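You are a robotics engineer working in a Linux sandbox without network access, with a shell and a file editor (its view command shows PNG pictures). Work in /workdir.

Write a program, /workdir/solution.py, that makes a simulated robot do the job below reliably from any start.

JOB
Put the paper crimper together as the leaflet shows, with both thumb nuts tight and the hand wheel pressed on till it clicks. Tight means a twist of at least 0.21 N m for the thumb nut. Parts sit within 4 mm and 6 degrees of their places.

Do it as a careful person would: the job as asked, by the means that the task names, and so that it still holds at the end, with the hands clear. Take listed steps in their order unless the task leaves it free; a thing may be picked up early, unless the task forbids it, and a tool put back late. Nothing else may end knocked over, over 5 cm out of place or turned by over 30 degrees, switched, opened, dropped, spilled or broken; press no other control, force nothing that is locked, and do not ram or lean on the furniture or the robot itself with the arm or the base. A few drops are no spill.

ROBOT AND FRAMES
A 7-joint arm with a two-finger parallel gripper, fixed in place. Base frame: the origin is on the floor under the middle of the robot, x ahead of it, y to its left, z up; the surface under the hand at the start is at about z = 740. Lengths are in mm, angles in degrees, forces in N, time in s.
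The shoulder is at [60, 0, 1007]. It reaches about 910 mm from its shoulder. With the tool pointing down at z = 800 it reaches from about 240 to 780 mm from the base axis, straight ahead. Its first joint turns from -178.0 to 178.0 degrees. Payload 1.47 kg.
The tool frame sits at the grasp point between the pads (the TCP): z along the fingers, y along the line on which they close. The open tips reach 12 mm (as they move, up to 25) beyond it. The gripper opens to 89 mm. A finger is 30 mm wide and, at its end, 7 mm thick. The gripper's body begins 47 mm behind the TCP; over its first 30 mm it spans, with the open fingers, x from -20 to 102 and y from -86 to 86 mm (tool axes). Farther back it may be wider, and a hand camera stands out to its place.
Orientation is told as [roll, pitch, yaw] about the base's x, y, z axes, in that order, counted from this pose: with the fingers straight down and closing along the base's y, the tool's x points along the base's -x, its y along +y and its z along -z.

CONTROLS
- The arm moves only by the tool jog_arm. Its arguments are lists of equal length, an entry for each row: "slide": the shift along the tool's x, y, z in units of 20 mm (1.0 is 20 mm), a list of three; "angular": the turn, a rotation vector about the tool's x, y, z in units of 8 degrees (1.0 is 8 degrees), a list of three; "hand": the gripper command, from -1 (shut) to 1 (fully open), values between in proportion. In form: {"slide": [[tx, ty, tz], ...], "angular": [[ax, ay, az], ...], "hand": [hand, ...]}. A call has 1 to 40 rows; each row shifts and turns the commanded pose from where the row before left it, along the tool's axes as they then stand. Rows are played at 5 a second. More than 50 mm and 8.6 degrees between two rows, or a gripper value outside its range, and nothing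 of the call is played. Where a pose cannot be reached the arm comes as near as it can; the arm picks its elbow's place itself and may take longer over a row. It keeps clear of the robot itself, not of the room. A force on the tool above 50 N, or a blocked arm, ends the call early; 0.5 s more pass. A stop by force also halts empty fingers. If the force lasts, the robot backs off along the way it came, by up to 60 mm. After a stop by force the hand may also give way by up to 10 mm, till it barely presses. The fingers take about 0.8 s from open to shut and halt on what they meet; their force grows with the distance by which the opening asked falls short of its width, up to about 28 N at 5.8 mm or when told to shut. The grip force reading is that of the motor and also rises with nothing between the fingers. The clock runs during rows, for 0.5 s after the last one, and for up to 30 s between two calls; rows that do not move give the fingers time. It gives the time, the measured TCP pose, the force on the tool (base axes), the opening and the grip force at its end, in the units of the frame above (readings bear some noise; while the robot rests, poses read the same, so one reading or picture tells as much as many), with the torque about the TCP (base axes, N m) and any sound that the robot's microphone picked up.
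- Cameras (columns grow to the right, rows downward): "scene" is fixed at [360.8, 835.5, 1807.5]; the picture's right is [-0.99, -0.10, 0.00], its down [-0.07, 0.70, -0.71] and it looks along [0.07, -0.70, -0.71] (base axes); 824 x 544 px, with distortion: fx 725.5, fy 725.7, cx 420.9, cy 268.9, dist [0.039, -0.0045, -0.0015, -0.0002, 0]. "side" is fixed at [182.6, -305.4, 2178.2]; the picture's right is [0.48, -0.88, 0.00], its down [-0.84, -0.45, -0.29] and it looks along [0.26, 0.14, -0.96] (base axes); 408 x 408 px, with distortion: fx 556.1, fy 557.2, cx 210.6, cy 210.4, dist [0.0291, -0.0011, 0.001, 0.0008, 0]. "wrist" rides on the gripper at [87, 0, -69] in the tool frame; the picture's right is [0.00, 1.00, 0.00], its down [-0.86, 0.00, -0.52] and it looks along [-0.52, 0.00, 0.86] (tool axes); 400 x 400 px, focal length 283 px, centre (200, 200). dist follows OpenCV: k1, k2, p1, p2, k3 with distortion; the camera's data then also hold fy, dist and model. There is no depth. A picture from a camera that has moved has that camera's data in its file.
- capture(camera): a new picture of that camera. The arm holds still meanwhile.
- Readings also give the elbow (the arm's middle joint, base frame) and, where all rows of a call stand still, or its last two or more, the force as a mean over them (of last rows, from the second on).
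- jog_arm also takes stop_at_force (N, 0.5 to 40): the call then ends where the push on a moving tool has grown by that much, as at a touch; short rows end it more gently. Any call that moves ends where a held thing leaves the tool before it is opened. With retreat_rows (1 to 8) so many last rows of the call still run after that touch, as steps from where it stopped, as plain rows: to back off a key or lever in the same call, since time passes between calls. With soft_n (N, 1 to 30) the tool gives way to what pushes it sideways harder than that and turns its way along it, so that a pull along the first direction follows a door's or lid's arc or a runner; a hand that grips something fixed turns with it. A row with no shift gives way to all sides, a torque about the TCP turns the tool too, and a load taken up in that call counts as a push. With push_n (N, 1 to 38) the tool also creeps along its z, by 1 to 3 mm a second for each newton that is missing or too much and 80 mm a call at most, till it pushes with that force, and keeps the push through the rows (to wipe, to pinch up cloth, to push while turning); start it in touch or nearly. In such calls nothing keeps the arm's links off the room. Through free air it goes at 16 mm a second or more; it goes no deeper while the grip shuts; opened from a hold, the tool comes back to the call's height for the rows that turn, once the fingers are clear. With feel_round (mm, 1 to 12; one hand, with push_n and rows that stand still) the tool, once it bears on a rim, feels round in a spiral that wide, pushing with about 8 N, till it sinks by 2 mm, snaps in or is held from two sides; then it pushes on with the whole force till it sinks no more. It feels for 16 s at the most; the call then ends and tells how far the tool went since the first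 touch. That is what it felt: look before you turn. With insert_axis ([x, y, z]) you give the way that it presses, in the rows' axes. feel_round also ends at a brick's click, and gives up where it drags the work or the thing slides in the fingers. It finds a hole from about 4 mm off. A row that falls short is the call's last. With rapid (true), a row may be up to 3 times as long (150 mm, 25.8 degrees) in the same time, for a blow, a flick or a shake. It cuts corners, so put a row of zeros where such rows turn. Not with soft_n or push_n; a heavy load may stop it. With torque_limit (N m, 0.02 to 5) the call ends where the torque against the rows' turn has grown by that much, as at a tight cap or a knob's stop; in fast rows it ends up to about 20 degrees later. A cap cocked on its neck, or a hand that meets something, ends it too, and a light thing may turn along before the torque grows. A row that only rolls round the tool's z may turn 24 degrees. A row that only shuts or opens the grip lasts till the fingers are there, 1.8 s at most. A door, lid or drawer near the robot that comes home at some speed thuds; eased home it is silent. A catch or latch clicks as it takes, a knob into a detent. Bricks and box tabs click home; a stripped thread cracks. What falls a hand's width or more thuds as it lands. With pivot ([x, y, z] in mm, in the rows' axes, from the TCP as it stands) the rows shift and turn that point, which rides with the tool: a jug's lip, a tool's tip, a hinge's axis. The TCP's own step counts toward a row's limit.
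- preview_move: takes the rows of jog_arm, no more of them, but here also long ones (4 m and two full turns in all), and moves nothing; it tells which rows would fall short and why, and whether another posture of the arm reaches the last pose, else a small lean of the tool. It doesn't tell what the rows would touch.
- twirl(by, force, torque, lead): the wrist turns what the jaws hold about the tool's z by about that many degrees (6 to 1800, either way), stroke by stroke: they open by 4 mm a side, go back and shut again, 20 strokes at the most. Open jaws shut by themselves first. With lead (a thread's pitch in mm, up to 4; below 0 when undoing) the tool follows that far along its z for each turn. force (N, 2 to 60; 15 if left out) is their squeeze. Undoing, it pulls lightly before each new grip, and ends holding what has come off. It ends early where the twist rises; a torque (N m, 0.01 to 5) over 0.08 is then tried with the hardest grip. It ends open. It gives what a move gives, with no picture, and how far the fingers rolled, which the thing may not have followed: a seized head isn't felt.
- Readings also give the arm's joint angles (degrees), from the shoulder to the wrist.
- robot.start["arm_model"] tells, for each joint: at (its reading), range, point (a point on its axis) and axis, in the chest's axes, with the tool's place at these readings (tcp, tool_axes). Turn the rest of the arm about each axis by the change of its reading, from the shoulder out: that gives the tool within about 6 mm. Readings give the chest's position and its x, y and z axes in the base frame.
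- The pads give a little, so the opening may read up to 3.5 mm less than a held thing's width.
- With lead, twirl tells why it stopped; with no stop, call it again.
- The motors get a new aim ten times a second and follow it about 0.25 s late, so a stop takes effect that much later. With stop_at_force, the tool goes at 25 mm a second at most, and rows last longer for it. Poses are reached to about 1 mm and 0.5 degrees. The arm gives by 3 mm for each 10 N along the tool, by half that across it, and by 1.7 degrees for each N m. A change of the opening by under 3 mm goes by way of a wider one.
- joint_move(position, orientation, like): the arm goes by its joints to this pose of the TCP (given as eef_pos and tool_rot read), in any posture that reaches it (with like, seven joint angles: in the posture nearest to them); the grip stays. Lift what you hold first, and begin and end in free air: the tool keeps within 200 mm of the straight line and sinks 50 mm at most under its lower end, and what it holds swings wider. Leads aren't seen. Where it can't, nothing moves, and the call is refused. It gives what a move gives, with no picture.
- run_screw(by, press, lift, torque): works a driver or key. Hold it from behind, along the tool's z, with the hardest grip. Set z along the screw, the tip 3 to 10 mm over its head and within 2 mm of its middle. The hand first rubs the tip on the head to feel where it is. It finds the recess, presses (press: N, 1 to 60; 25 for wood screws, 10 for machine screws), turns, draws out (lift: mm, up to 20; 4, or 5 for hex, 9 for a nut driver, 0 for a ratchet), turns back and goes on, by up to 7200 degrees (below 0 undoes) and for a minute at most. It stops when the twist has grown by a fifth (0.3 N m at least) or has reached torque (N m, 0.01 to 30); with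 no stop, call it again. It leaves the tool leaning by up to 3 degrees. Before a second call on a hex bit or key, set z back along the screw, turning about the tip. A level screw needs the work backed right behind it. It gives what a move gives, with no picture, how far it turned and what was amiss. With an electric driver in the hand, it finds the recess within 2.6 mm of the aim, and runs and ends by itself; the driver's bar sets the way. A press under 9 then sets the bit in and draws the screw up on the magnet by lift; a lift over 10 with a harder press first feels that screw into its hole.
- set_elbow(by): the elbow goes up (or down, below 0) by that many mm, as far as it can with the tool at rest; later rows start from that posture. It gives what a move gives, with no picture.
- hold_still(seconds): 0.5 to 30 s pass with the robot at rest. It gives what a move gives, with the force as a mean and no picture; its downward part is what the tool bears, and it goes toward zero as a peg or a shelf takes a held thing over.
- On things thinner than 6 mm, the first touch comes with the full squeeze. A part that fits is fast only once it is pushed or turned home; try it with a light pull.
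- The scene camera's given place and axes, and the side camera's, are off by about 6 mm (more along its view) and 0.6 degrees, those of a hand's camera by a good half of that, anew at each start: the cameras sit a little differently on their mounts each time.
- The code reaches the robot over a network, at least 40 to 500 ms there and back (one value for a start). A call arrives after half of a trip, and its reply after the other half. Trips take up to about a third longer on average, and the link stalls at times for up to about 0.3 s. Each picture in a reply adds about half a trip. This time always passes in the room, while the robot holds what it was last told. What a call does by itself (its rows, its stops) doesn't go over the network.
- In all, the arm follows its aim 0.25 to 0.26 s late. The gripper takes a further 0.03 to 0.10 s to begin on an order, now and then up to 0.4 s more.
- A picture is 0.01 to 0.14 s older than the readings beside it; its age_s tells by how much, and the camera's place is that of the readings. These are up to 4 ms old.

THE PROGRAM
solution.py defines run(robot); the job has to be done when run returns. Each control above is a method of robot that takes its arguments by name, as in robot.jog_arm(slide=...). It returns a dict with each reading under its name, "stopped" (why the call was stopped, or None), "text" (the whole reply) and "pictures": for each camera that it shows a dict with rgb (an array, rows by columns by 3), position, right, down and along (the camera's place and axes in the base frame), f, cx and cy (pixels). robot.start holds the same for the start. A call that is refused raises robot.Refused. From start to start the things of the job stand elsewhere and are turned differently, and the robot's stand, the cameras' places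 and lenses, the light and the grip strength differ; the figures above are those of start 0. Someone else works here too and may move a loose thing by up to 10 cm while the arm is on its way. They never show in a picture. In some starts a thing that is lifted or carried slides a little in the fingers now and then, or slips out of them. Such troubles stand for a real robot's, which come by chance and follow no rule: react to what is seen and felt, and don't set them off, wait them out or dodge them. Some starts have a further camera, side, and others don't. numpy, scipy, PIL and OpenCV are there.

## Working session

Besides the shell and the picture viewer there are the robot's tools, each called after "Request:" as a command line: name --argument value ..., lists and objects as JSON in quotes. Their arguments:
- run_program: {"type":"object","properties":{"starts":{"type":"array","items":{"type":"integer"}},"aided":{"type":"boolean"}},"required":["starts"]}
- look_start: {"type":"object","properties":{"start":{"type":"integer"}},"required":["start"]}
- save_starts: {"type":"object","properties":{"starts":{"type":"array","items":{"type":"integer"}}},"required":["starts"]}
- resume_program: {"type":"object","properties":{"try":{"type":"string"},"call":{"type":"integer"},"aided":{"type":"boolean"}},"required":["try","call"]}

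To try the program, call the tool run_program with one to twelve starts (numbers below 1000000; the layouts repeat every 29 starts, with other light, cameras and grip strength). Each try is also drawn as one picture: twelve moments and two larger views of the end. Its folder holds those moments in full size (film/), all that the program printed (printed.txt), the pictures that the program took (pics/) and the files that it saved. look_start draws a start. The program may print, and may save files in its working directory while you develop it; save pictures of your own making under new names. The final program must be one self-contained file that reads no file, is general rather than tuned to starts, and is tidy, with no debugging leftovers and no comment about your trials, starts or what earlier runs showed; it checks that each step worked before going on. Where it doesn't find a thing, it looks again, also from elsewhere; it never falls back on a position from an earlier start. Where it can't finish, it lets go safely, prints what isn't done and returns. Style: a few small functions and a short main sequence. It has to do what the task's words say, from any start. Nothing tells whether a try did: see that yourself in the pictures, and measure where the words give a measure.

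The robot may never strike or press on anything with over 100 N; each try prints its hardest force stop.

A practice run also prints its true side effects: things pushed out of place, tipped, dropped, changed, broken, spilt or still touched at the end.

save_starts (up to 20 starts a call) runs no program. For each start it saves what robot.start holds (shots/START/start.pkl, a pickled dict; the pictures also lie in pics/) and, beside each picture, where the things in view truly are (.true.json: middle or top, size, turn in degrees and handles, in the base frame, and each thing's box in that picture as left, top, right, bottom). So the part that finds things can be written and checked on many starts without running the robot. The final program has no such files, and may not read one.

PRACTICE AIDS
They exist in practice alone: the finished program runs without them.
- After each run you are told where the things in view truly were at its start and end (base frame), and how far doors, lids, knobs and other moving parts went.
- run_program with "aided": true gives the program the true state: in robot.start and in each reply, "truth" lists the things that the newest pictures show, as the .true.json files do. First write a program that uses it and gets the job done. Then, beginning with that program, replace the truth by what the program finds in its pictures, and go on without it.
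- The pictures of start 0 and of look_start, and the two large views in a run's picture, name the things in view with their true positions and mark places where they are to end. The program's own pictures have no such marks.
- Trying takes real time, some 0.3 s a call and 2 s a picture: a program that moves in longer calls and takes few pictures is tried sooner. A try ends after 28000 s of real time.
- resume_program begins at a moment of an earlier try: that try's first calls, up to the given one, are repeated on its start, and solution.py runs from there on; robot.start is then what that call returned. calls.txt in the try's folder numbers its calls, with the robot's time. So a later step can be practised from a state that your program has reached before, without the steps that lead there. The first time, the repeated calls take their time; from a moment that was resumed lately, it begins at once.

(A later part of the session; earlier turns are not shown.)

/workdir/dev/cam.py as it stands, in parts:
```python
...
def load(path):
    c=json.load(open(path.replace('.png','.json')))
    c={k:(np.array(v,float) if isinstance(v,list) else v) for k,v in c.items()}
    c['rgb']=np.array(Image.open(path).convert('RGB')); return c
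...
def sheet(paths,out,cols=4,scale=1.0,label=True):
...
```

View /workdir/runs/005_start0/film.png

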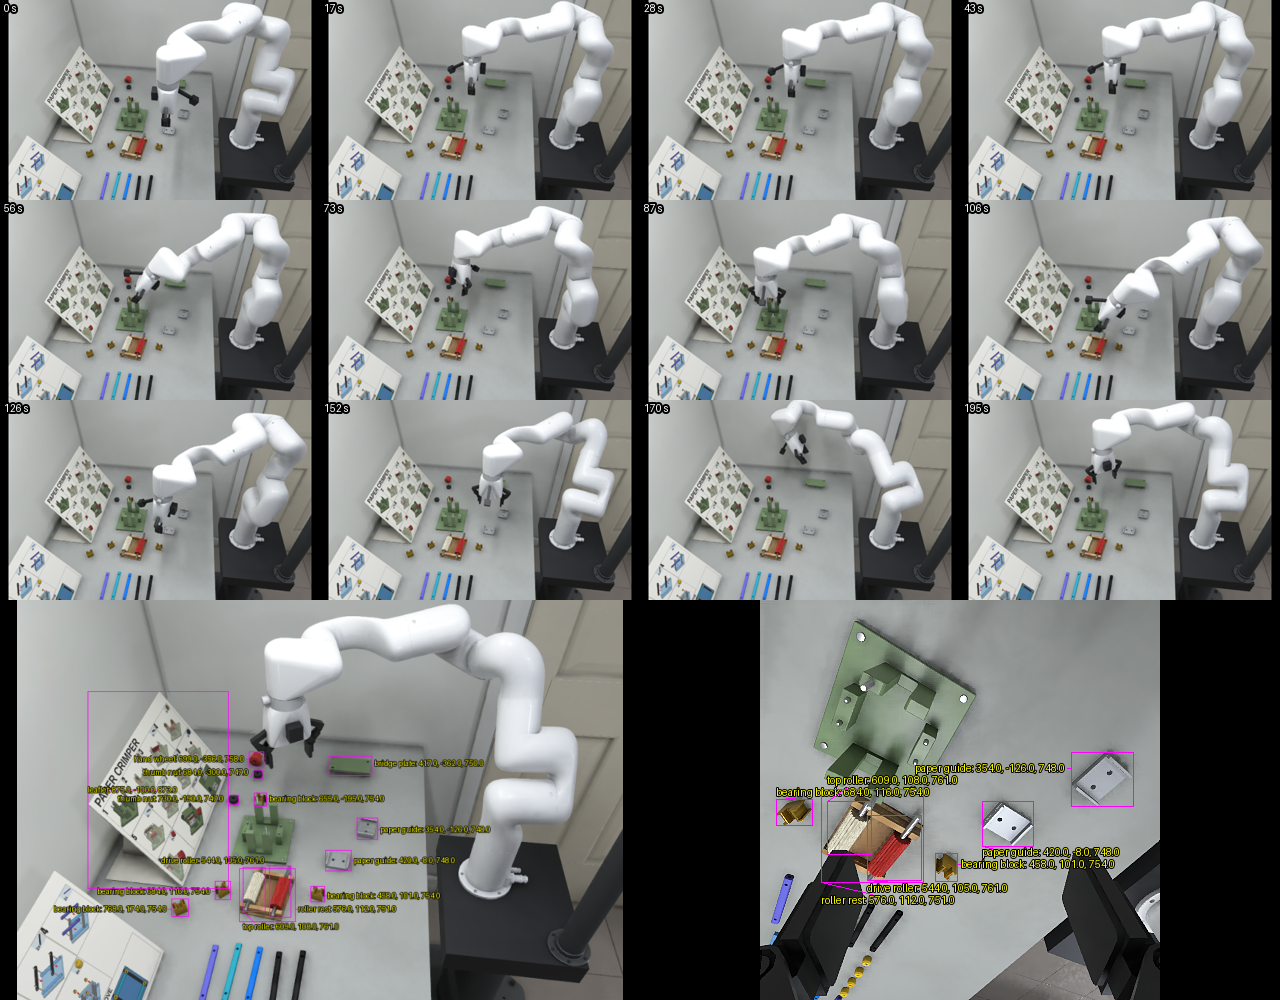

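```bash
cd /workdir; python3 - <<'E'
import sys; sys.path.insert(0,'dev')
from cam import *
fs=sorted(glob.glob('runs/005_start0/pics/*_wrist.png'))[1:]
print(len(fs),[f[-13:-10] for f in fs])
sheet(fs[7:16],'v/a.png',3,1.5)
ims=[np.ascontiguousarray(load(f)['rgb'][110:290,110:290]) for f in fs]
sheet(ims[20:27]+ims[30:],'v/b.png',4,2.5)
sheet(fs[:7]+fs[17:20]+fs[27:29],'v/c.png',4,1)
E
```

```text
33 ['046', '048', '050', '053', '055', '058', '060', '065', '070', '075', '080', '084', '089', '094', '099', '103', '108', '113', '118', '123', '128', '132', '137', '142', '147', '151', '156', '161', '165', '170', '175', '179', '184']
```

View /workdir/v/a.png

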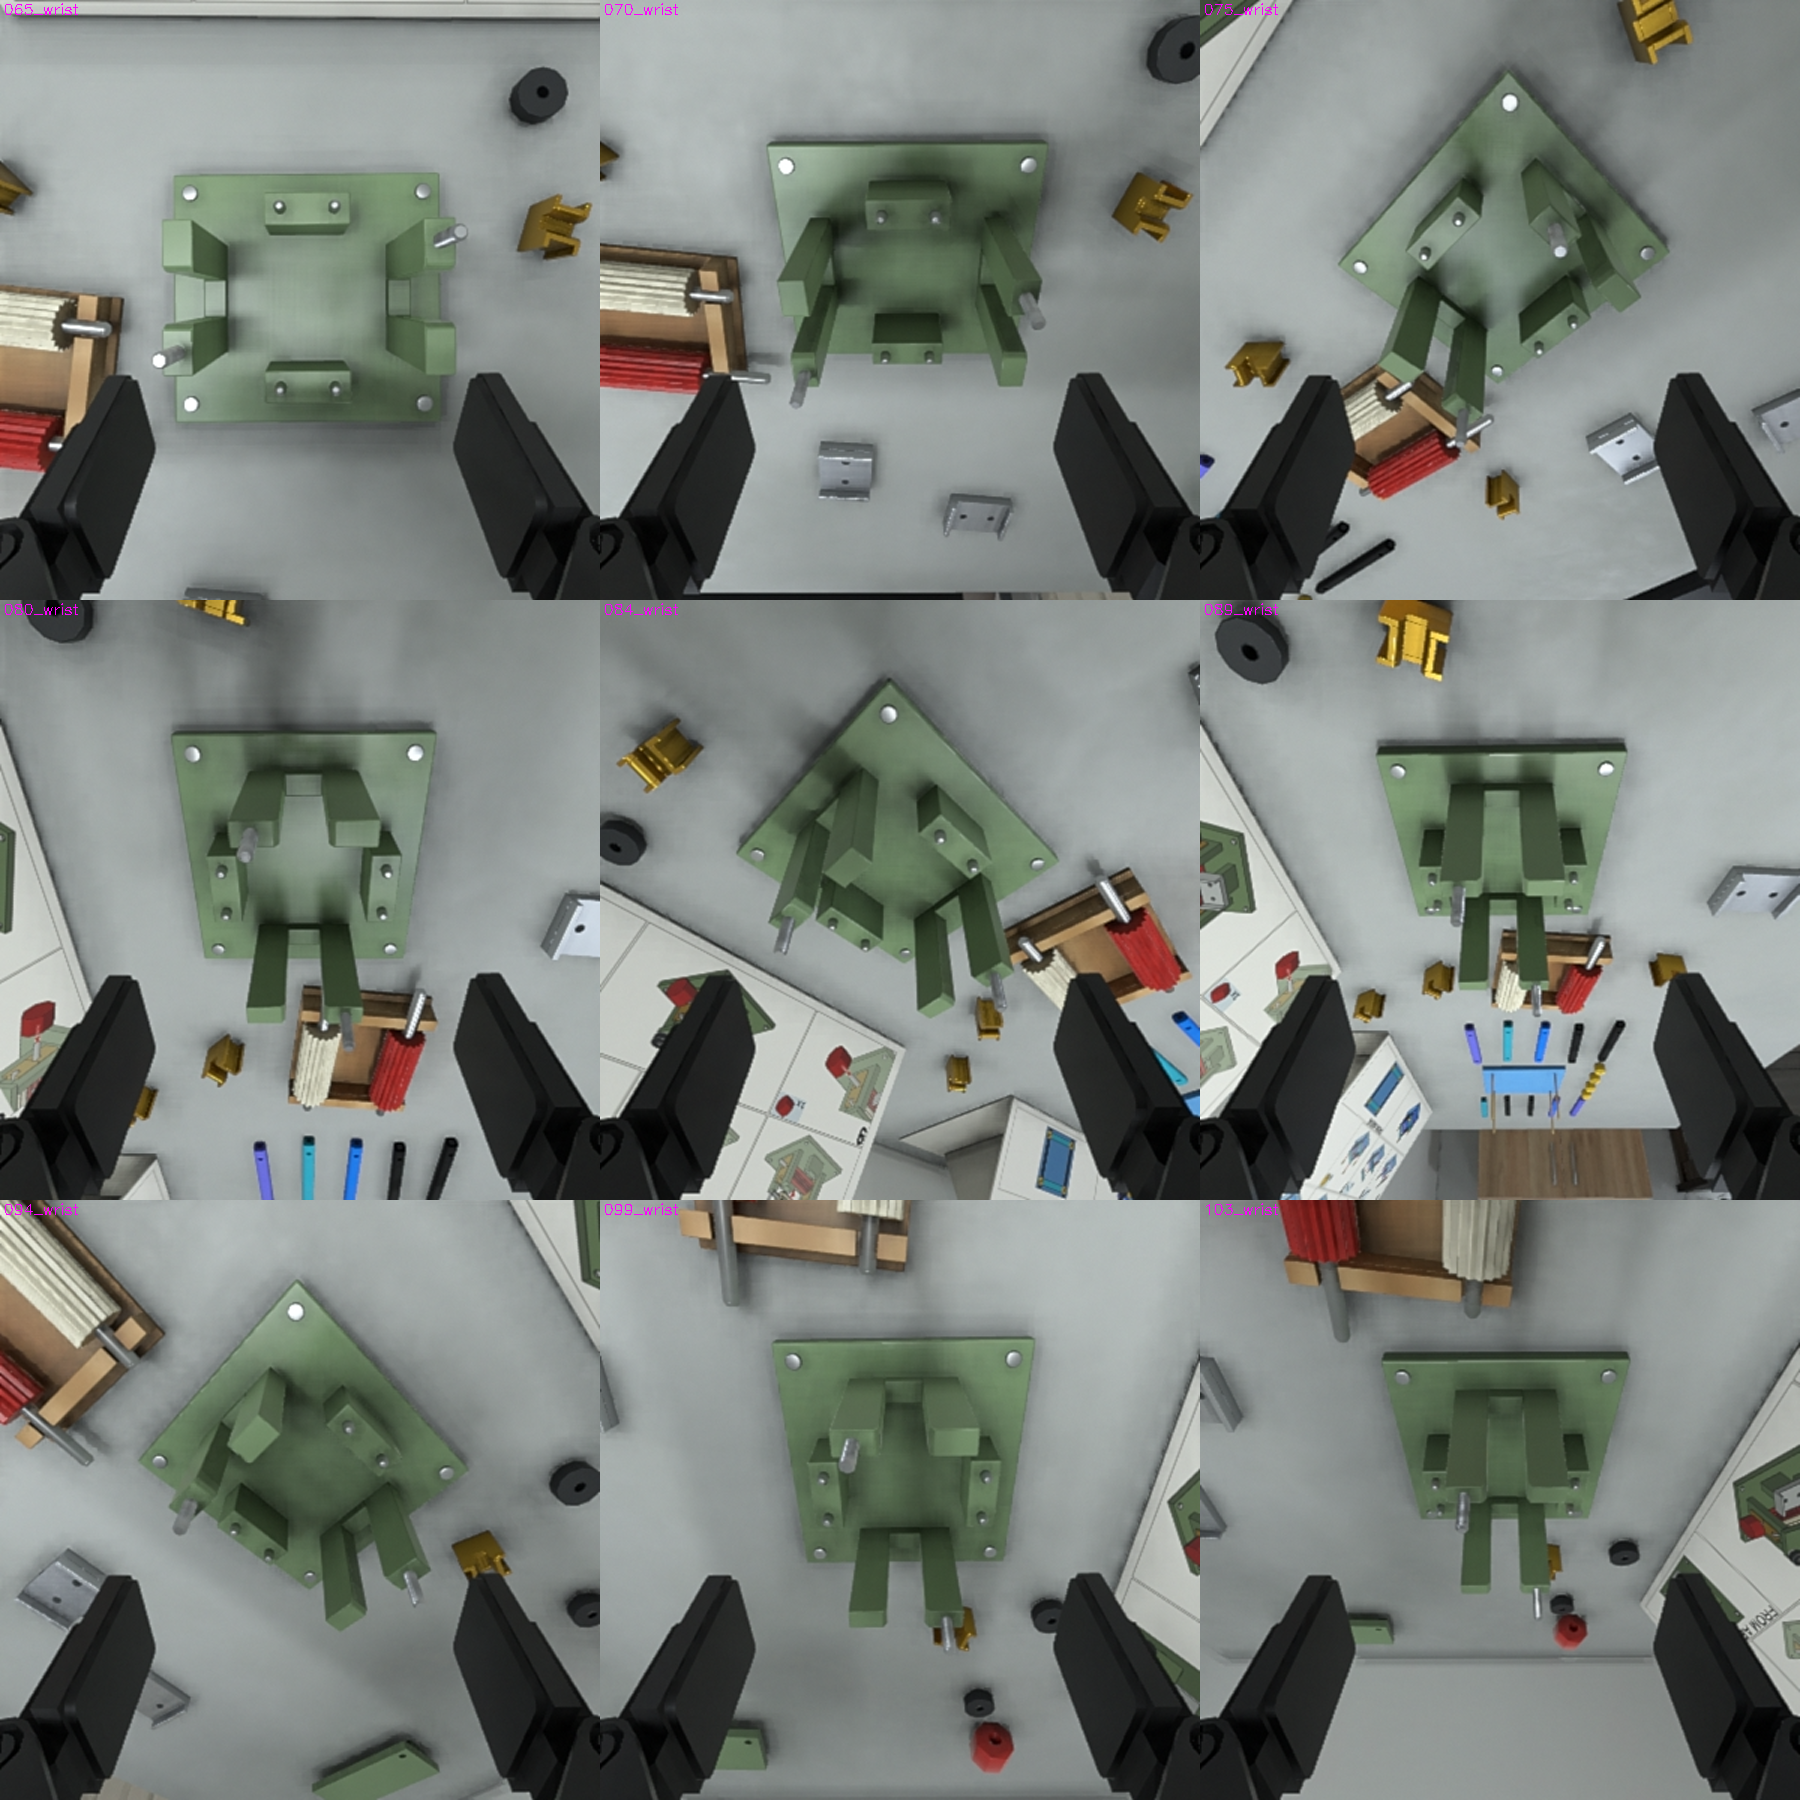

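View /workdir/v/b.png

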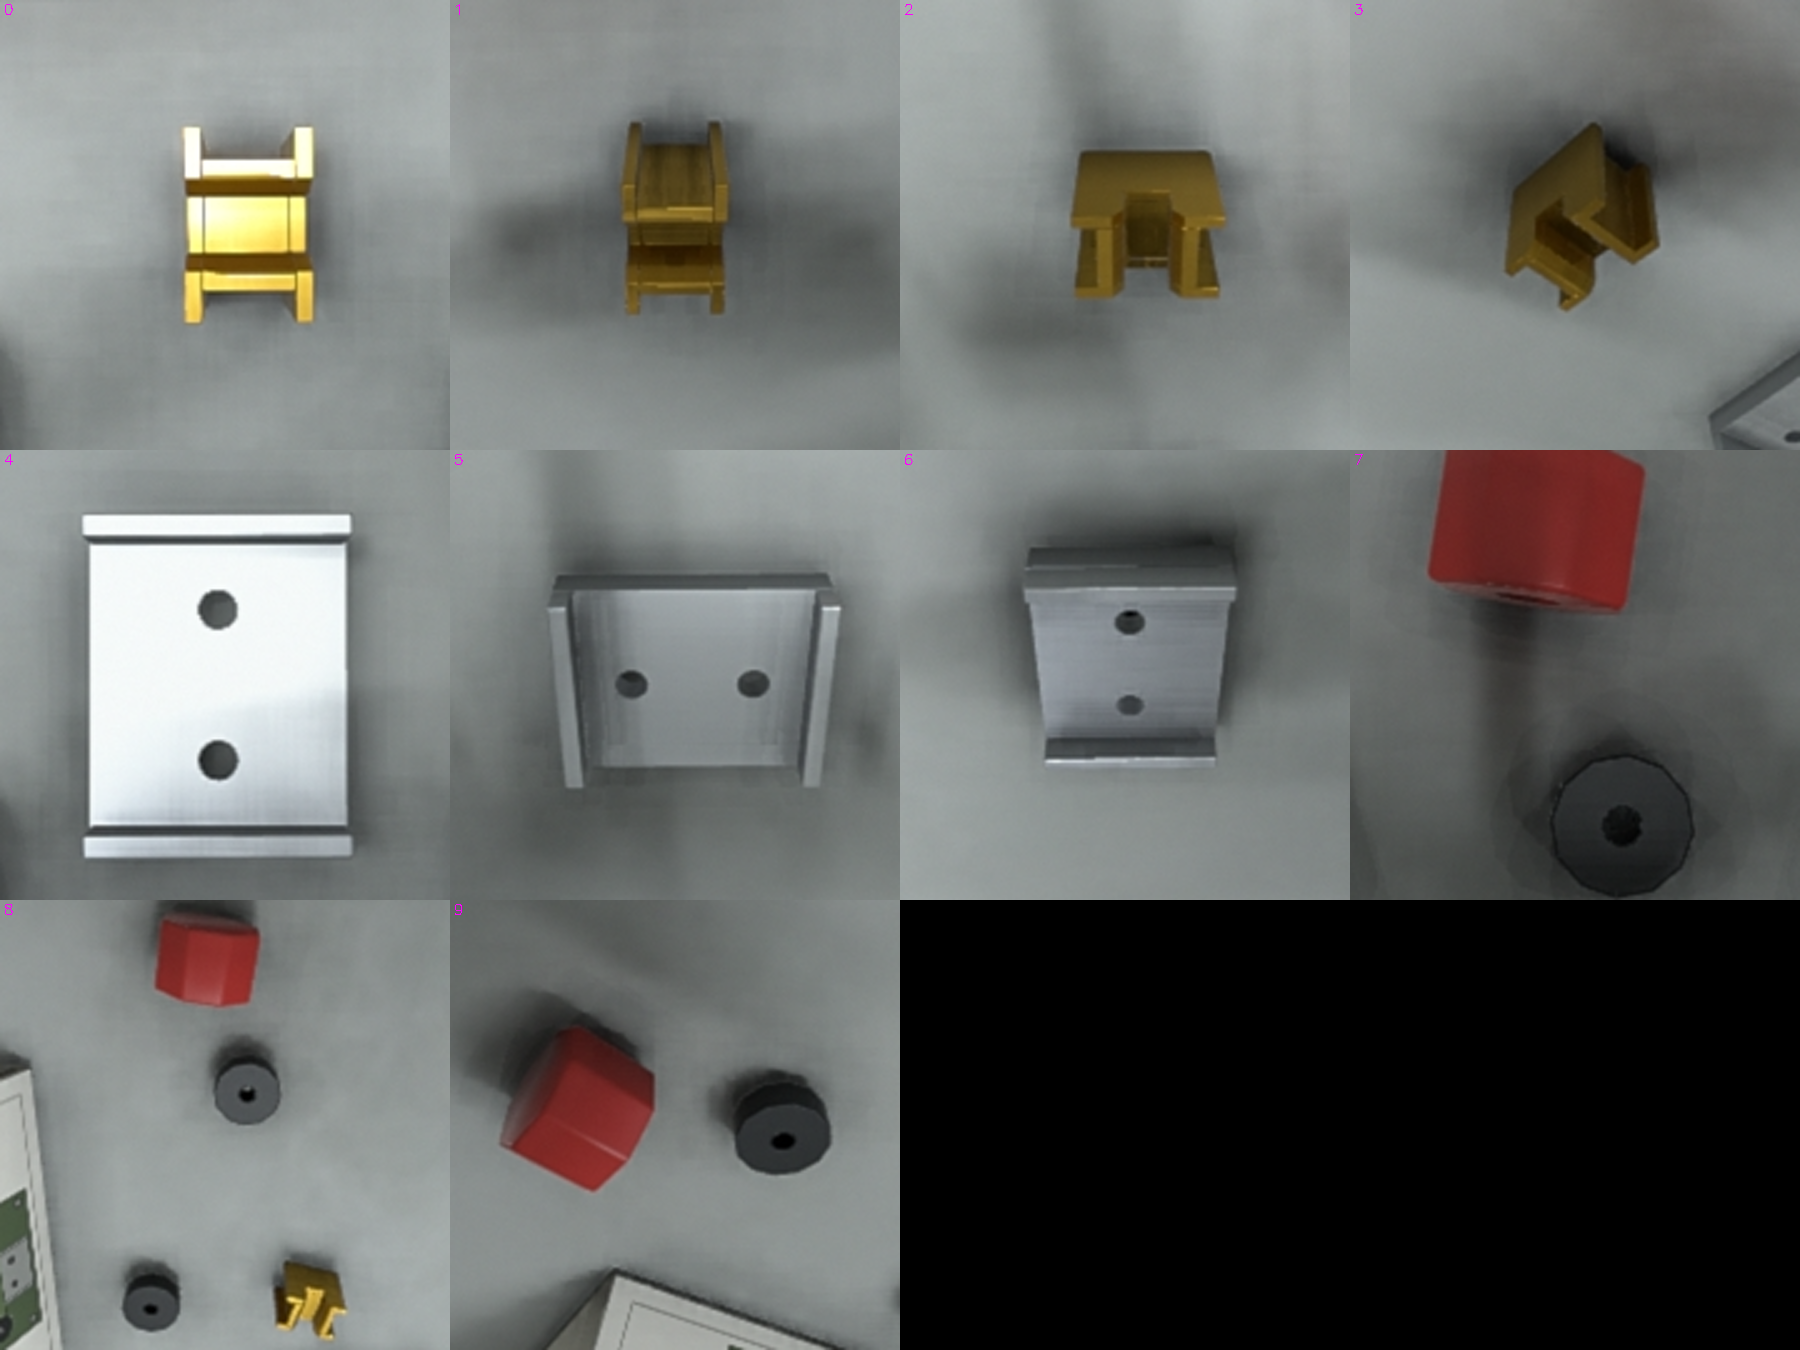

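View /workdir/v/c.png

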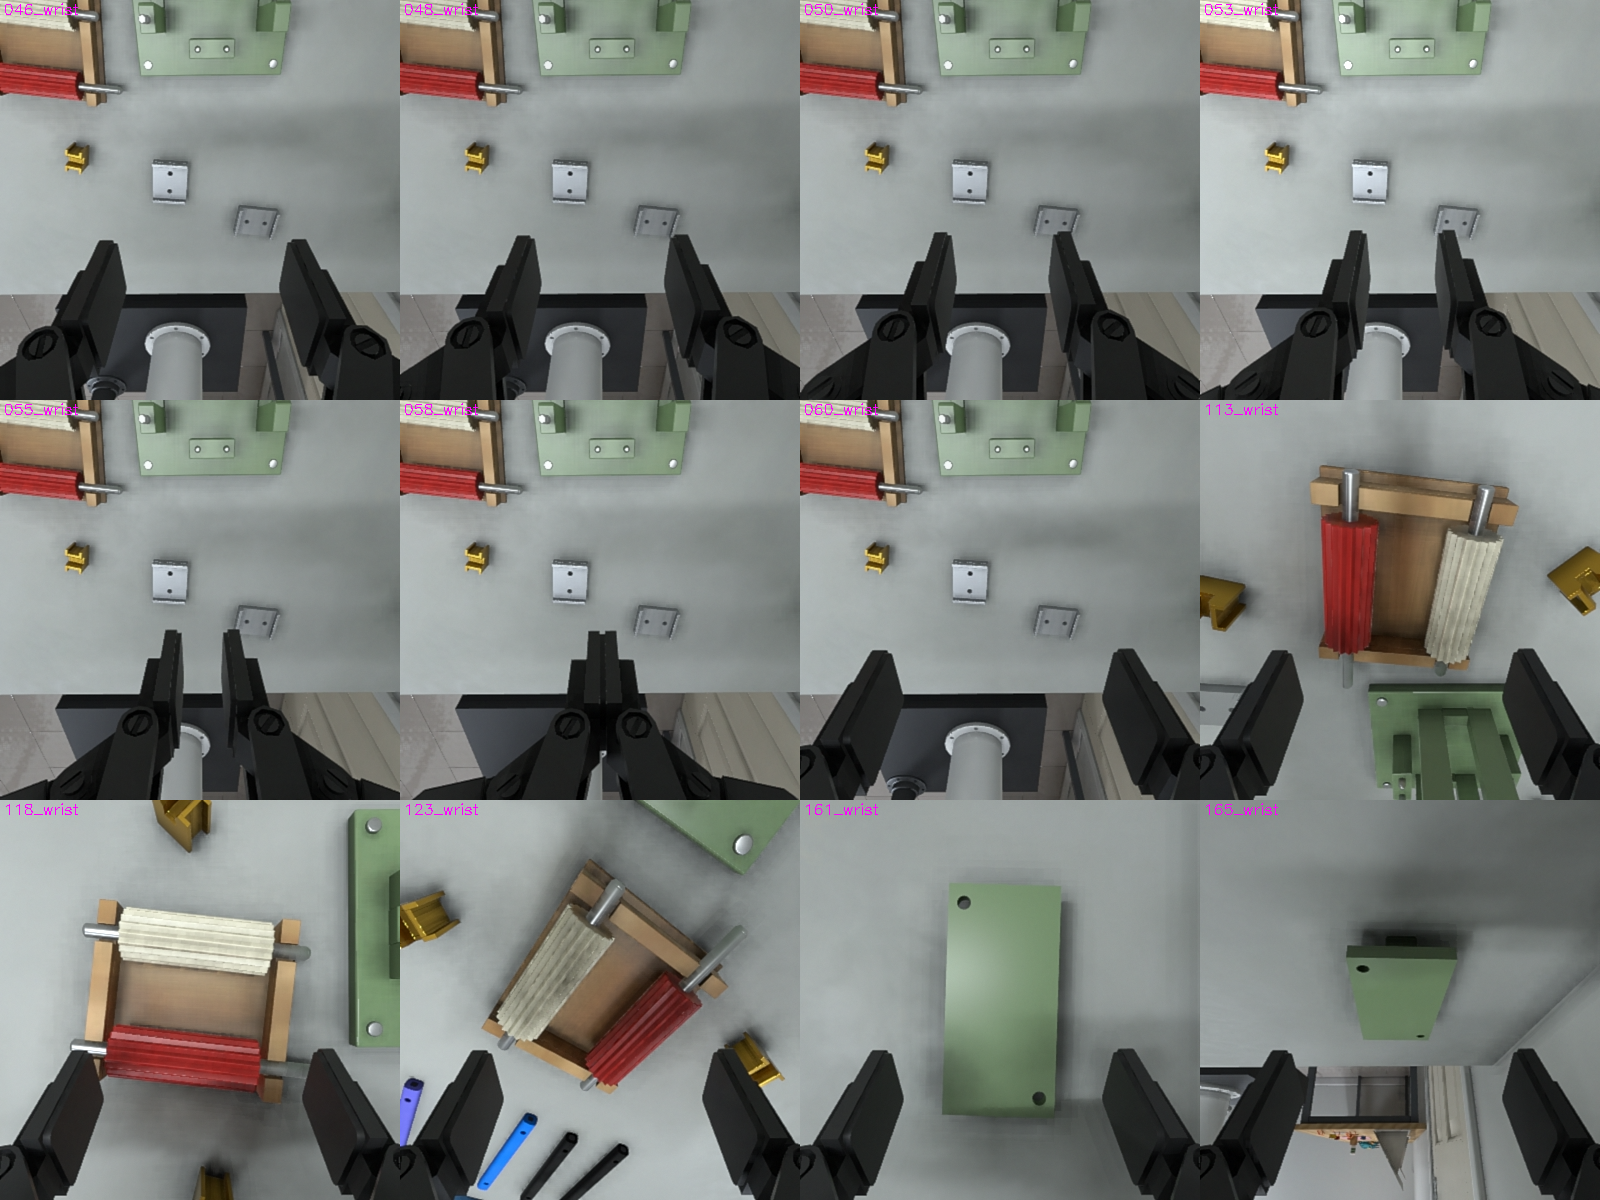

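```bash
cd /workdir
cat > dev/geom.py <<'E'
import numpy as np, cv2
from scipy.spatial import ConvexHull
from scipy.spatial.transform import Rotation as Rot

def box(x0,x1,y0,y1,z0,z1):
    return np.array([[x,y,z] for x in (x0,x1) for y in (y0,y1) for z in (z0,z1)],float)
def prism(outline,a,b,axis):
    return np.array([np.insert(np.array(p,float),axis,t) for t in (a,b) for p in outline])
def ngon(r,n,cx=0,cy=0,phase=0.):
    t=(np.arange(n)+phase)*2*np.pi/n
    return np.c_[cx+r*np.cos(t),cy+r*np.sin(t)]
def ring(centre,r,axis,sign=1):
    return (np.array(centre,float),r,axis,sign)

class Shape:
    def __init__(s,solids,rings=(),spacing=2.0,topo=None):
        s.solids=solids; s.rings=rings
        s.V=np.vstack(solids)
        s.planes=[]; 
        if topo is not None:
            s.__dict__.update({k:v for k,v in topo.__dict__.items() if k not in('V','solids','rings')})
            s.P=s._points(); return
        off=0; rec=[]
        for v in solids:
            h=ConvexHull(v); eq=h.equations
            s.planes.append(np.unique(np.round(eq,5),axis=0))
            for f,(tri,nb) in enumerate(zip(h.simplices,h.neighbors)):
                for k in range(3):
                    g=nb[k]
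                    if g>f and eq[f,:3]@eq[g,:3]<0.9999:
                        i,j=np.delete(tri,k); L=np.linalg.norm(v[i]-v[j]); n=max(1,int(round(L/spacing)))
                        for t in (np.arange(n)+.5)/n: rec.append([off+i,off+j,t,*eq[f,:3],*eq[g,:3]])
            off+=len(v)
        rec=np.array(rec); I=rec[:,0].astype(int);J=rec[:,1].astype(int);t=rec[:,2:3]
        P=s.V[I]*(1-t)+s.V[J]*t; T=s.V[J]-s.V[I]; T/=np.linalg.norm(T,axis=1)[:,None]
        A=rec[:,3:6];B=rec[:,6:9]; U=np.cross(T,A)
        ang=(np.arange(16)+.3)*np.pi/8
        occ=sum(s.inside(P+.1*(np.cos(a)*A+np.sin(a)*U)).astype(int) for a in ang)
        sharp=(A*B).sum(1)<0.8
        keep=np.where(sharp,(occ!=8)&(occ<15),occ<10)
        s.I,s.J,s.t=I[keep],J[keep],t[keep]; T,A,B,sharp,occ=T[keep],A[keep],B[keep],sharp[keep],occ[keep]
        s.ra=[]
        for c,r,axis,sign in rings:
            n=max(10,int(2*np.pi*r/spacing*1.5)); a=np.arange(n)*2*np.pi/n; s.ra.append(a)
            T=np.vstack([T,np.insert(np.c_[-np.sin(a),np.cos(a)],axis,0,axis=1)])
            N=np.tile(np.eye(3)[axis]*sign,(n,1)); A=np.vstack([A,N]);B=np.vstack([B,N]); sharp=np.r_[sharp,np.ones(n,bool)]; occ=np.r_[occ,np.zeros(n)]
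        s.T,s.A,s.B,s.sharp,s.occ=T,A,B,sharp,occ; s.P=s._points()
    def _points(s):
        P=[s.V[s.I]*(1-s.t)+s.V[s.J]*s.t]
        for (c,r,axis,sign),a in zip(s.rings,s.ra): P.append(c+r*np.insert(np.c_[np.cos(a),np.sin(a)],axis,0,axis=1))
        return np.vstack(P)
    def inside(s,P,margin=0.):
        out=np.zeros(len(P),bool)
        for e in s.planes: out|=((P@e[:,:3].T+e[:,3]).max(1)<margin)
        return out
    def hides(s,P,eye):
        D=eye-P; L=np.linalg.norm(D,axis=1); D=D/L[:,None]; out=np.zeros(len(P),bool)
        for e in s.planes:
            a=P@e[:,:3].T+e[:,3]+0.05; b=D@e[:,:3].T; b=np.where(np.abs(b)<1e-9,1e-9,b); t=-a/b
            t0=np.where(b<0,t,0).max(1).clip(0); t1=np.minimum(np.where(b>0,t,1e9).min(1),L)
            out|=t1>t0+0.05
        return out
    def visible(s,eye):
        D=eye-s.P; fa=(D*s.A).sum(1)>0; fb=(D*s.B).sum(1)>0
        idx=np.flatnonzero(np.where(s.sharp,fa|fb,fa^fb))
        return idx[~s.hides(s.P[idx],eye)]

def T4(R=np.eye(3),p=(0,0,0)):
    T=np.eye(4);T[:3,:3]=R;T[:3,3]=p;return T
def xf(T,P): return np.asarray(P,float)@T[:3,:3].T+T[:3,3]
def twist(v): return T4(Rot.from_rotvec(np.radians(v[3:6])).as_matrix(),v[:3])
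def flat(x,y,yaw,z=740.): return twist([x,y,z,0,0,yaw])
def camT(c): 
    R=np.array([c['right'],c['down'],c['along']],float).T
    u,_,vt=np.linalg.svd(R); return T4(u@vt,c['position'])
def pix(c,Q): return Q[:,:2]/Q[:,2:3]*c['f']+[c['cx'],c['cy']]
def features(rgb):
    x=np.sqrt(rgb.astype(np.float32)+8)*16
    y=x.mean(2); return cv2.GaussianBlur(np.dstack([y,(x[...,0]-x[...,1])*1.5,(x[...,2]-.5*(x[...,0]+x[...,1]))*1.5]),(0,0),.6)
def find_edges(F,uv,n,reach,floor=2.0):
    s=np.arange(-reach-1,reach+1.01,.5,dtype=np.float32); t=np.c_[-n[:,1],n[:,0]]
    prof=0
    for k in (-1,0,1):
        q=(uv+k*t)[:,None]+s[None,:,None]*n[:,None]
        prof=prof+cv2.remap(F,q[...,0].astype(np.float32),q[...,1].astype(np.float32),cv2.INTER_CUBIC,borderMode=cv2.BORDER_REPLICATE)/3
    g=np.linalg.norm(prof[:,2:]-prof[:,:-2],axis=2); s=s[1:-1]
    peak=(g[:,1:-1]>=g[:,:-2])&(g[:,1:-1]>g[:,2:])&(g[:,1:-1]>floor)
    score=peak*np.sqrt(g[:,1:-1])*np.exp(-.5*(s[1:-1]/(.6*reach))**2)
    k=score.argmax(1)+1; i=np.arange(len(k)); a,b,c=g[i,k-1],g[i,k],g[i,k+1]
    d=s[k]+.25*(a-c)/np.minimum(a-2*b+c,-1e-6)
    return np.where(score.max(1)>0,d,0),np.where(score.max(1)>0,b,0)
E
cat > dev/measure.py <<'E'
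import sys; sys.path.insert(0,'/workdir/dev')
from cam import *
from geom import *
np.set_printoptions(suppress=True,precision=2,linewidth=200)
def bundle(build,par,pose,he,cams,free,reaches=(6,4,3,2,2,1.5,1.5),fit_he=False,pose_free=(0,1,5),fing=True,spacing=2.):
    names=list(free); par=dict(par); he=np.array(he,float)
    for c in cams:
        c['F']=features(c['rgb']); c['T']=camT(c)
        m=np.zeros((400,400),np.uint8)
        if fing:
            cv2.fillPoly(m,[np.array([[0,335],[68,245],[92,245],[108,300],[75,400],[0,400]]),np.array([[400,335],[334,245],[310,245],[298,300],[330,400],[400,400]])],1)
        c['mask']=m
    for reach in reaches:
        sh=Shape(*build(par),spacing=spacing); obs=[]
        for c in cams:
            M=np.linalg.inv(c['T']@twist(he))@pose; eye=np.linalg.inv(M)[:3,3]
            idx=sh.visible(eye); uv=pix(c,xf(M,sh.P[idx])); t=pix(c,xf(M,sh.P[idx]+.1*sh.T[idx]))-uv
            ok=(uv>3).all(1)&(uv<396).all(1)&(np.linalg.norm(t,axis=1)>0.03); idx,uv,t=idx[ok],uv[ok],t[ok]
            ok=c['mask'][uv[:,1].astype(int),uv[:,0].astype(int)]==0; idx,uv,t=idx[ok],uv[ok],t[ok]
            n=np.c_[-t[:,1],t[:,0]]/np.linalg.norm(t,axis=1)[:,None]
            d,g=find_edges(c['F'],uv,n,reach); obs.append((idx,uv+n*d[:,None],n,np.minimum(g/12,1),uv))
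        def res(x):
            p=dict(par)
            for k,v in zip(names,x): p[k]+=v
            s2=Shape(*build(p),topo=sh); v=np.zeros(6); v[list(pose_free)]=x[len(names):len(names)+len(pose_free)]
            h=he+(x[-6:] if fit_he else 0); P2=pose@twist(v)
            return np.concatenate([((pix(c,xf(np.linalg.inv(c['T']@twist(h))@P2,s2.P[o[0]]))-o[1])*o[2]).sum(1) for c,o in zip(cams,obs)]),p,P2,h
        N=len(names)+len(pose_free)+6*fit_he; r=res(np.zeros(N))[0]
        J=np.array([(res(np.eye(N)[i]*.01)[0]-r)/.01 for i in range(N)]).T
        w0=np.concatenate([o[3] for o in obs]); x=np.zeros(N)
        for it in range(8):
            e=r+J@x; w=w0/(1+(e/(.25*reach))**2)
            x=-np.linalg.solve(J.T@(J*w[:,None])+.05*np.eye(N),J.T@(w*r))
        e,par,pose,he=res(x)
    print('n',len(e),'med',np.median(np.abs(e[w0>.3])),'pose',pose[:3,3],Rot.from_matrix(pose[:3,:3]).as_euler('xyz',degrees=True),'he',he)
    print({k:round(float(v),2) for k,v in par.items()})
    k=0;pv=[]
    for c,o in zip(cams,obs):
        ee=e[k:k+len(o[0])];ww=w0[k:k+len(o[0])];k+=len(o[0]); pv.append(np.median(np.abs(ee[ww>.3])))
    print('per view',np.array(pv))
    return par,pose,he,obs
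def show(cams,obs,out,cols=3,size=560):
    ims=[]
    for c,o in zip(cams,obs):
        uv=o[4]; lo=uv.min(0)-8; hi=uv.max(0)+8; S=size/(hi-lo).max()
        im=cv2.warpAffine(c['rgb'],np.array([[S,0,-S*lo[0]],[0,S,-S*lo[1]]]),(size,size),flags=cv2.INTER_CUBIC)
        for p in (uv-lo)*S: cv2.circle(im,(int(round(p[0])),int(round(p[1]))),1,(255,0,255),-1)
        ims.append(im)
    sheet(ims,out,cols)
def pics(run,ns): return [load(f'/workdir/runs/{run}/pics/{n:03d}_wrist.png') for n in ns]
E
cat > dev/m1.py <<'E'
from measure import *
def frame(p):
    S=[box(-p['px'],p['px'],-p['py'],p['py'],0,p['pt'])]; R=[]
    for s in (1,-1):
        for t in (1,-1):
            S.append(box(t*p['x0'],t*p['x1'],s*p['y0'],s*p['y1'],p['pt'],p['h']))
            R.append(ring((t*p['sx'],s*p['sy'],p['pt']+p['sh']),p['sr'],2))
            S.append(prism(ngon(p['gr'],12,s*p['gx'],t*p['gy']),p['ph'],p['gh'],2))
        S.append(box(-p['x0'],p['x0'],s*p['y0'],s*p['y1'],p['pt'],p['sill']))
        S.append(box(s*p['e0'],s*p['e1'],-p['ey'],p['ey'],p['pt'],p['ph']))
        S.append(prism(ngon(p['ur'],12,-s*p['ux'],s*p['uy']),p['h'],p['uh'],2))
    return S,R
par=dict(px=70,py=75,pt=8,x0=10,x1=30,y0=44,y1=56,h=80,sx=60,sy=65,sh=1,sr=4,gr=2.5,gx=45,gy=13,ph=38,gh=44,sill=16,e0=37,e1=53,ey=20,ur=3,ux=20,uy=50,uh=100)
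cams=pics('005_start0',[65,70,75,80,84,89,94,99,103,108])
if __name__=='__main__':
    c=cams
    f=lambda *a:print(tri([c[i] for i,_,_ in a],[((u%600)/1.5,(v%600)/1.5) for _,u,v in a]))
    f((0,190,192),(1,786,166),(6,446,1473),(3,219,948)); f((0,424,403),(3,415,752),(4,889,713),(6,310,1577))
    f((0,461,232),(2,1559,250),(3,246,856)); f((0,163,220),(3,247,1021),(7,979,1430)); f((0,279,207),(1,882,217),(3,226,913))
E
cd dev; python3 m1.py
```

```text
[673.54 -37.77 834.21]
[ 561.62 -124.21  750.65]
[ 639.15 -109.18  844.96]
[647.64  -6.49 823.31]
[660.41 -48.12 785.68]
```

```bash
cd /workdir/dev; cat >> m1.py <<'E'
    par.update(h=83,uh=104,gh=45,ph=39,pt=9)
    pose=flat(619,-59,-1); he=np.zeros(6)
    par,pose,he,obs=bundle(frame,par,pose,he,cams,[],(10,8,6,5,4),True,(0,1,2,5))
    par,pose,he,obs=bundle(frame,par,pose,he,cams,list(par),(6,5,4,4,3,3,2,2,1.5,1.5),True,(0,1,2,5))
    show([cams[i] for i in (0,1,3,4,5,8)],[obs[i] for i in (0,1,3,4,5,8)],'../v/a.png',3,600)
E
time python3 m1.py | tail -6
```

```text
n 14201 med 0.5617316472648887 pose [618.93 -59.86 741.01] [ 0.    0.   -0.07] he [ 0.44 -1.23 -8.05 -0.5  -0.42  0.51]
{'px': 70.0, 'py': 75.0, 'pt': 9.0, 'x0': 10.0, 'x1': 30.0, 'y0': 44.0, 'y1': 56.0, 'h': 83.0, 'sx': 60.0, 'sy': 65.0, 'sh': 1.0, 'sr': 4.0, 'gr': 2.5, 'gx': 45.0, 'gy': 13.0, 'ph': 39.0, 'gh': 45.0, 'sill': 16.0, 'e0': 37.0, 'e1': 53.0, 'ey': 20.0, 'ur': 3.0, 'ux': 20.0, 'uy': 50.0, 'uh': 104.0}
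per view [0.67 0.6  0.78 0.63 0.59 0.48 0.53 0.42 0.49 0.52]
n 14129 med 0.2554846131102381 pose [618.9  -59.88 740.46] [ 0.    0.   -0.21] he [ 0.42 -0.23 -6.24 -0.28 -0.42  0.62]
{'px': 69.44, 'py': 74.37, 'pt': 8.98, 'x0': 10.26, 'x1': 29.62, 'y0': 44.23, 'y1': 55.6, 'h': 85.45, 'sx': 58.81, 'sy': 64.8, 'sh': 2.05, 'sr': 3.73, 'gr': 2.72, 'gx': 42.86, 'gy': 12.99, 'ph': 42.72, 'gh': 43.2, 'sill': 16.53, 'e0': 35.21, 'e1': 50.53, 'ey': 20.53, 'ur': 2.95, 'ux': 20.9, 'uy': 49.97, 'uh': 105.72}
per view [0.21 0.23 0.35 0.31 0.25 0.24 0.32 0.23 0.23 0.19]
real	0m10.813s
user	0m11.332s
sys	0m1.022s
```

View /workdir/v/a.png

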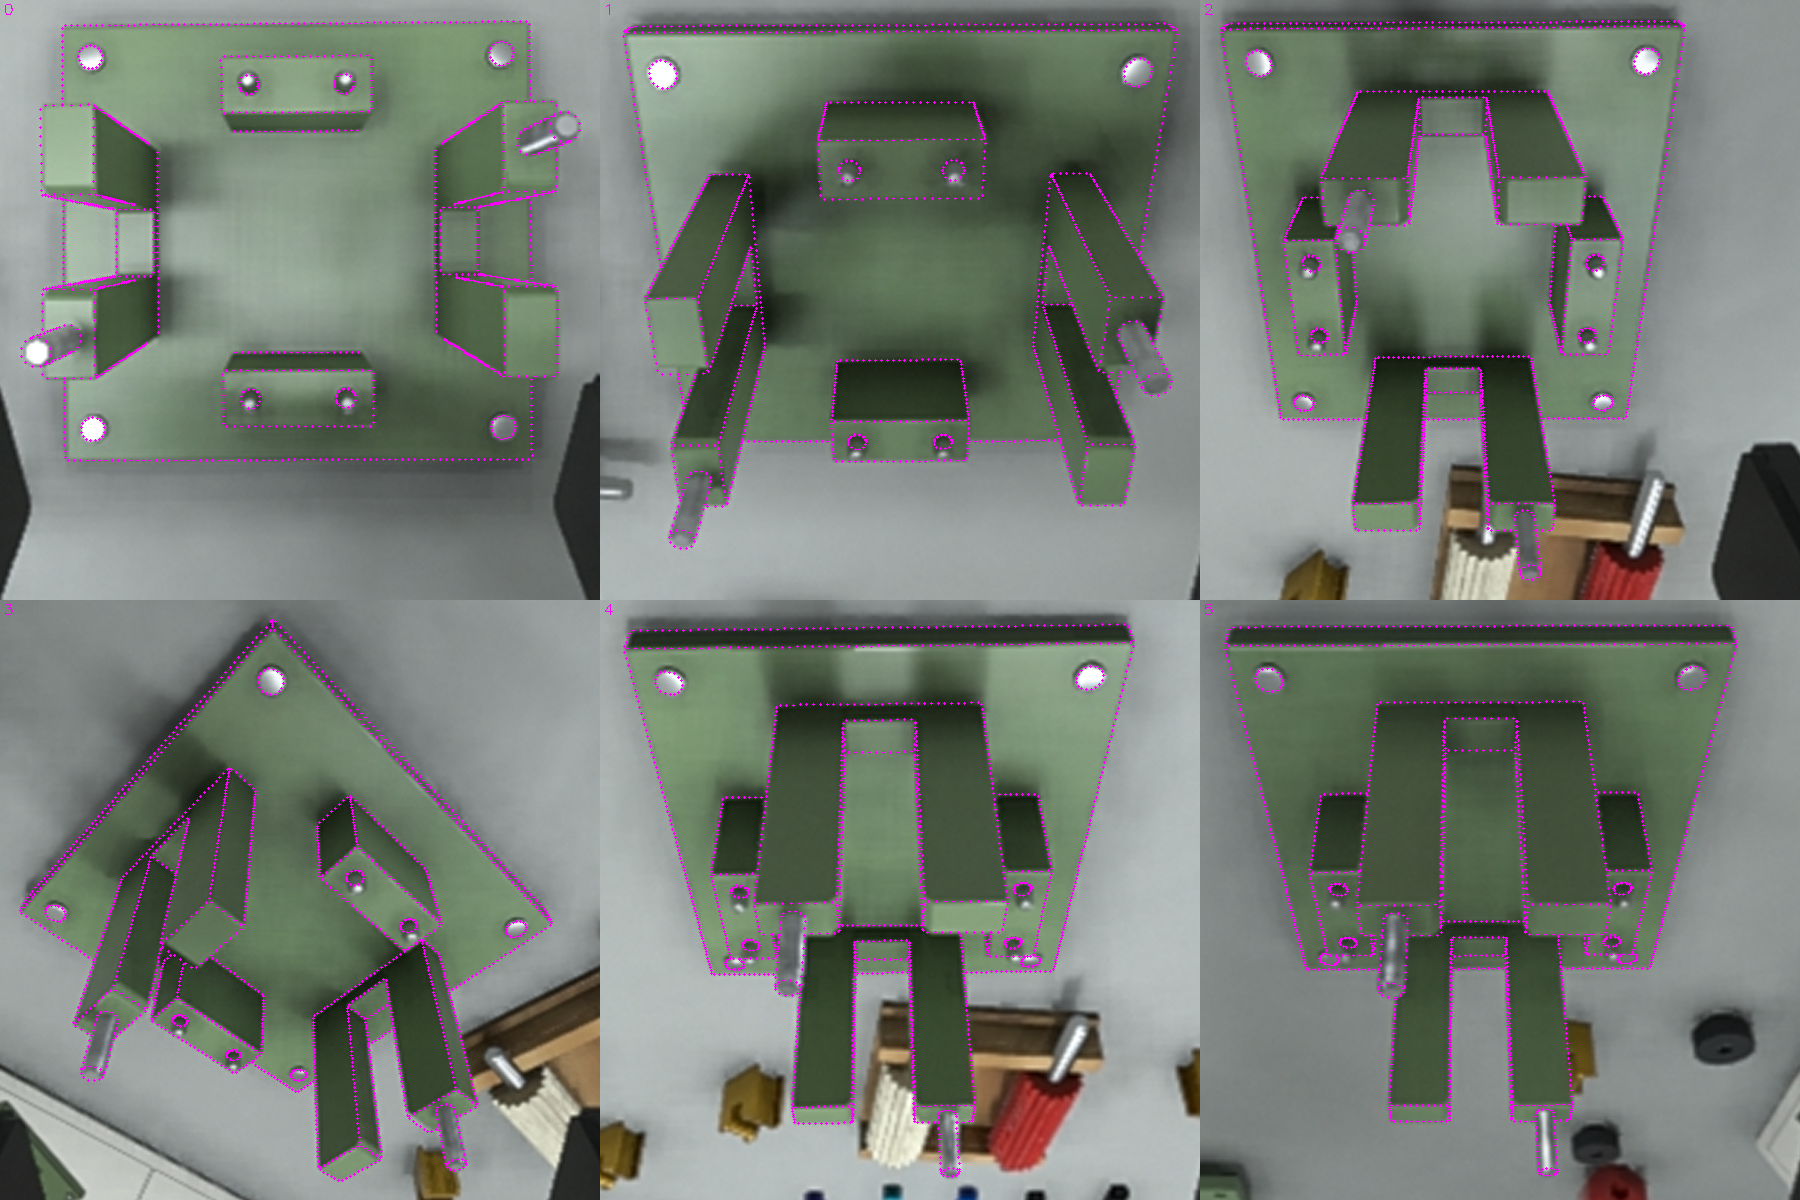

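```bash
cd /workdir/dev; cat > m1.py <<'E'
from measure import *
import measure,geom
def frame(p):
    S=[box(-p['px'],p['px'],-p['py'],p['py'],0,p['pt'])]; R=[]
    for s in (1,-1):
        for t in (1,-1):
            o=[(t*p['x0'],p['pt']),(t*p['x1'],p['pt']),(t*p['x1'],p['h']),(t*(p['x0']+p['cx']),p['h']),(t*p['x0'],p['h']-p['cz'])]
            S.append(prism(o,s*p['y0'],s*p['y1'],1))
            R.append(ring((t*p['sx'],s*p['sy'],p['pt']+p['sh']),p['sr'],2))
            S.append(prism(ngon(p['gr'],12,s*p['gx'],t*p['gy']),p['ph'],p['gh'],2))
        S.append(box(-p['x0'],p['x0'],s*p['y0'],s*p['y1'],p['pt'],p['sill']))
        S.append(box(s*p['e0'],s*p['e1'],-p['ey'],p['ey'],p['pt'],p['ph']))
        S.append(prism(ngon(p['ur'],12,-s*p['ux'],s*p['uy']),p['h'],p['uh'],2))
    return S,R
par={'px': 69.44, 'py': 74.37, 'pt': 9.5, 'x0': 10, 'x1': 29.62, 'y0': 44.23, 'y1': 55.6, 'h': 85.45, 'sx': 58.81, 'sy': 64.8, 'sh': 1.5, 'sr': 3.73, 'gr': 2.72, 'gx': 42.86, 'gy': 12.99, 'ph': 42.72, 'gh': 49, 'sill': 16.53, 'e0': 35.21, 'e1': 50.53, 'ey': 20.53, 'ur': 2.95, 'ux': 20.9, 'uy': 49.97, 'uh': 105.72,'cx':1.5,'cz':2.5}
cams=pics('005_start0',[65,70,75,80,84,89,94,99,103,108])
if __name__=='__main__':
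  for ex in (1.0,1.5,2.2):
    def features(rgb):
        x=(rgb.astype(np.float32)/128)**ex*128/ex*1.3
        y=x.mean(2); return cv2.GaussianBlur(np.dstack([y,(x[...,0]-x[...,1])*1.,(x[...,2]-.5*(x[...,0]+x[...,1]))*1.]),(0,0),.5)
    measure.features=features
    pose=flat(618.9,-59.9,-0.2); he=np.array([ 0.42,-0.23,-6.24,-0.28,-0.42,0.62])
    p,pose,he,obs=bundle(frame,par,pose,he,cams,list(par),(3,2,2,1.5,1.5,1.5,1.2,1.2,1.2),True,(0,1,5))
  c=cams[3]; 
  sheet([c['rgb'][100:190,140:265],cams[5]['rgb'][150:240,150:275],cams[0]['rgb'][130:220,200:325],cams[8]['rgb'][150:240,140:265]],'../v/a.png',2,6)
E
python3 m1.py
```

```text
n 14367 med 0.24815386673738896 pose [618.89 -59.88 740.  ] [ 0.    0.   -0.23] he [ 0.5  -0.32 -6.93 -0.3  -0.44  0.63]
{'px': 69.68, 'py': 74.52, 'pt': 9.45, 'x0': 10.25, 'x1': 29.73, 'y0': 44.33, 'y1': 55.79, 'h': 86.09, 'sx': 58.99, 'sy': 65.0, 'sh': 1.93, 'sr': 3.69, 'gr': 2.78, 'gx': 42.98, 'gy': 13.0, 'ph': 43.27, 'gh': 51.75, 'sill': 17.12, 'e0': 35.32, 'e1': 50.68, 'ey': 20.62, 'ur': 2.97, 'ux': 20.98, 'uy': 50.1, 'uh': 106.26, 'cx': 1.69, 'cz': 2.33}
per view [0.22 0.22 0.32 0.3  0.23 0.24 0.3  0.23 0.25 0.19]
n 14413 med 0.2440640317626011 pose [618.89 -59.87 740.  ] [ 0.    0.   -0.21] he [ 0.46 -0.33 -6.83 -0.3  -0.43  0.61]
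{'px': 69.64, 'py': 74.46, 'pt': 9.56, 'x0': 10.21, 'x1': 29.75, 'y0': 44.3, 'y1': 55.77, 'h': 86.11, 'sx': 58.95, 'sy': 64.97, 'sh': 1.92, 'sr': 3.66, 'gr': 2.81, 'gx': 42.96, 'gy': 12.99, 'ph': 43.35, 'gh': 51.91, 'sill': 17.26, 'e0': 35.3, 'e1': 50.68, 'ey': 20.64, 'ur': 2.97, 'ux': 20.98, 'uy': 50.07, 'uh': 106.2, 'cx': 1.76, 'cz': 2.48}
per view [0.25 0.22 0.3  0.31 0.22 0.22 0.28 0.23 0.23 0.19]
n 14365 med 0.2436291039176454 pose [618.88 -59.86 740.  ] [ 0.    0.   -0.18] he [ 0.39 -0.31 -6.61 -0.3  -0.41  0.58]
{'px': 69.57, 'py': 74.36, 'pt': 9.66, 'x0': 10.16, 'x1': 29.76, 'y0': 44.26, 'y1': 55.73, 'h': 86.1, 'sx': 58.89, 'sy': 64.91, 'sh': 1.87, 'sr': 3.61, 'gr': 1.9, 'gx': 41.92, 'gy': 13.32, 'ph': 43.34, 'gh': 49.79, 'sill': 17.4, 'e0': 35.27, 'e1': 50.68, 'ey': 20.63, 'ur': 2.98, 'ux': 20.96, 'uy': 50.01, 'uh': 106.11, 'cx': 1.83, 'cz': 2.7}
per view [0.27 0.23 0.31 0.34 0.23 0.21 0.27 0.22 0.22 0.19]
```

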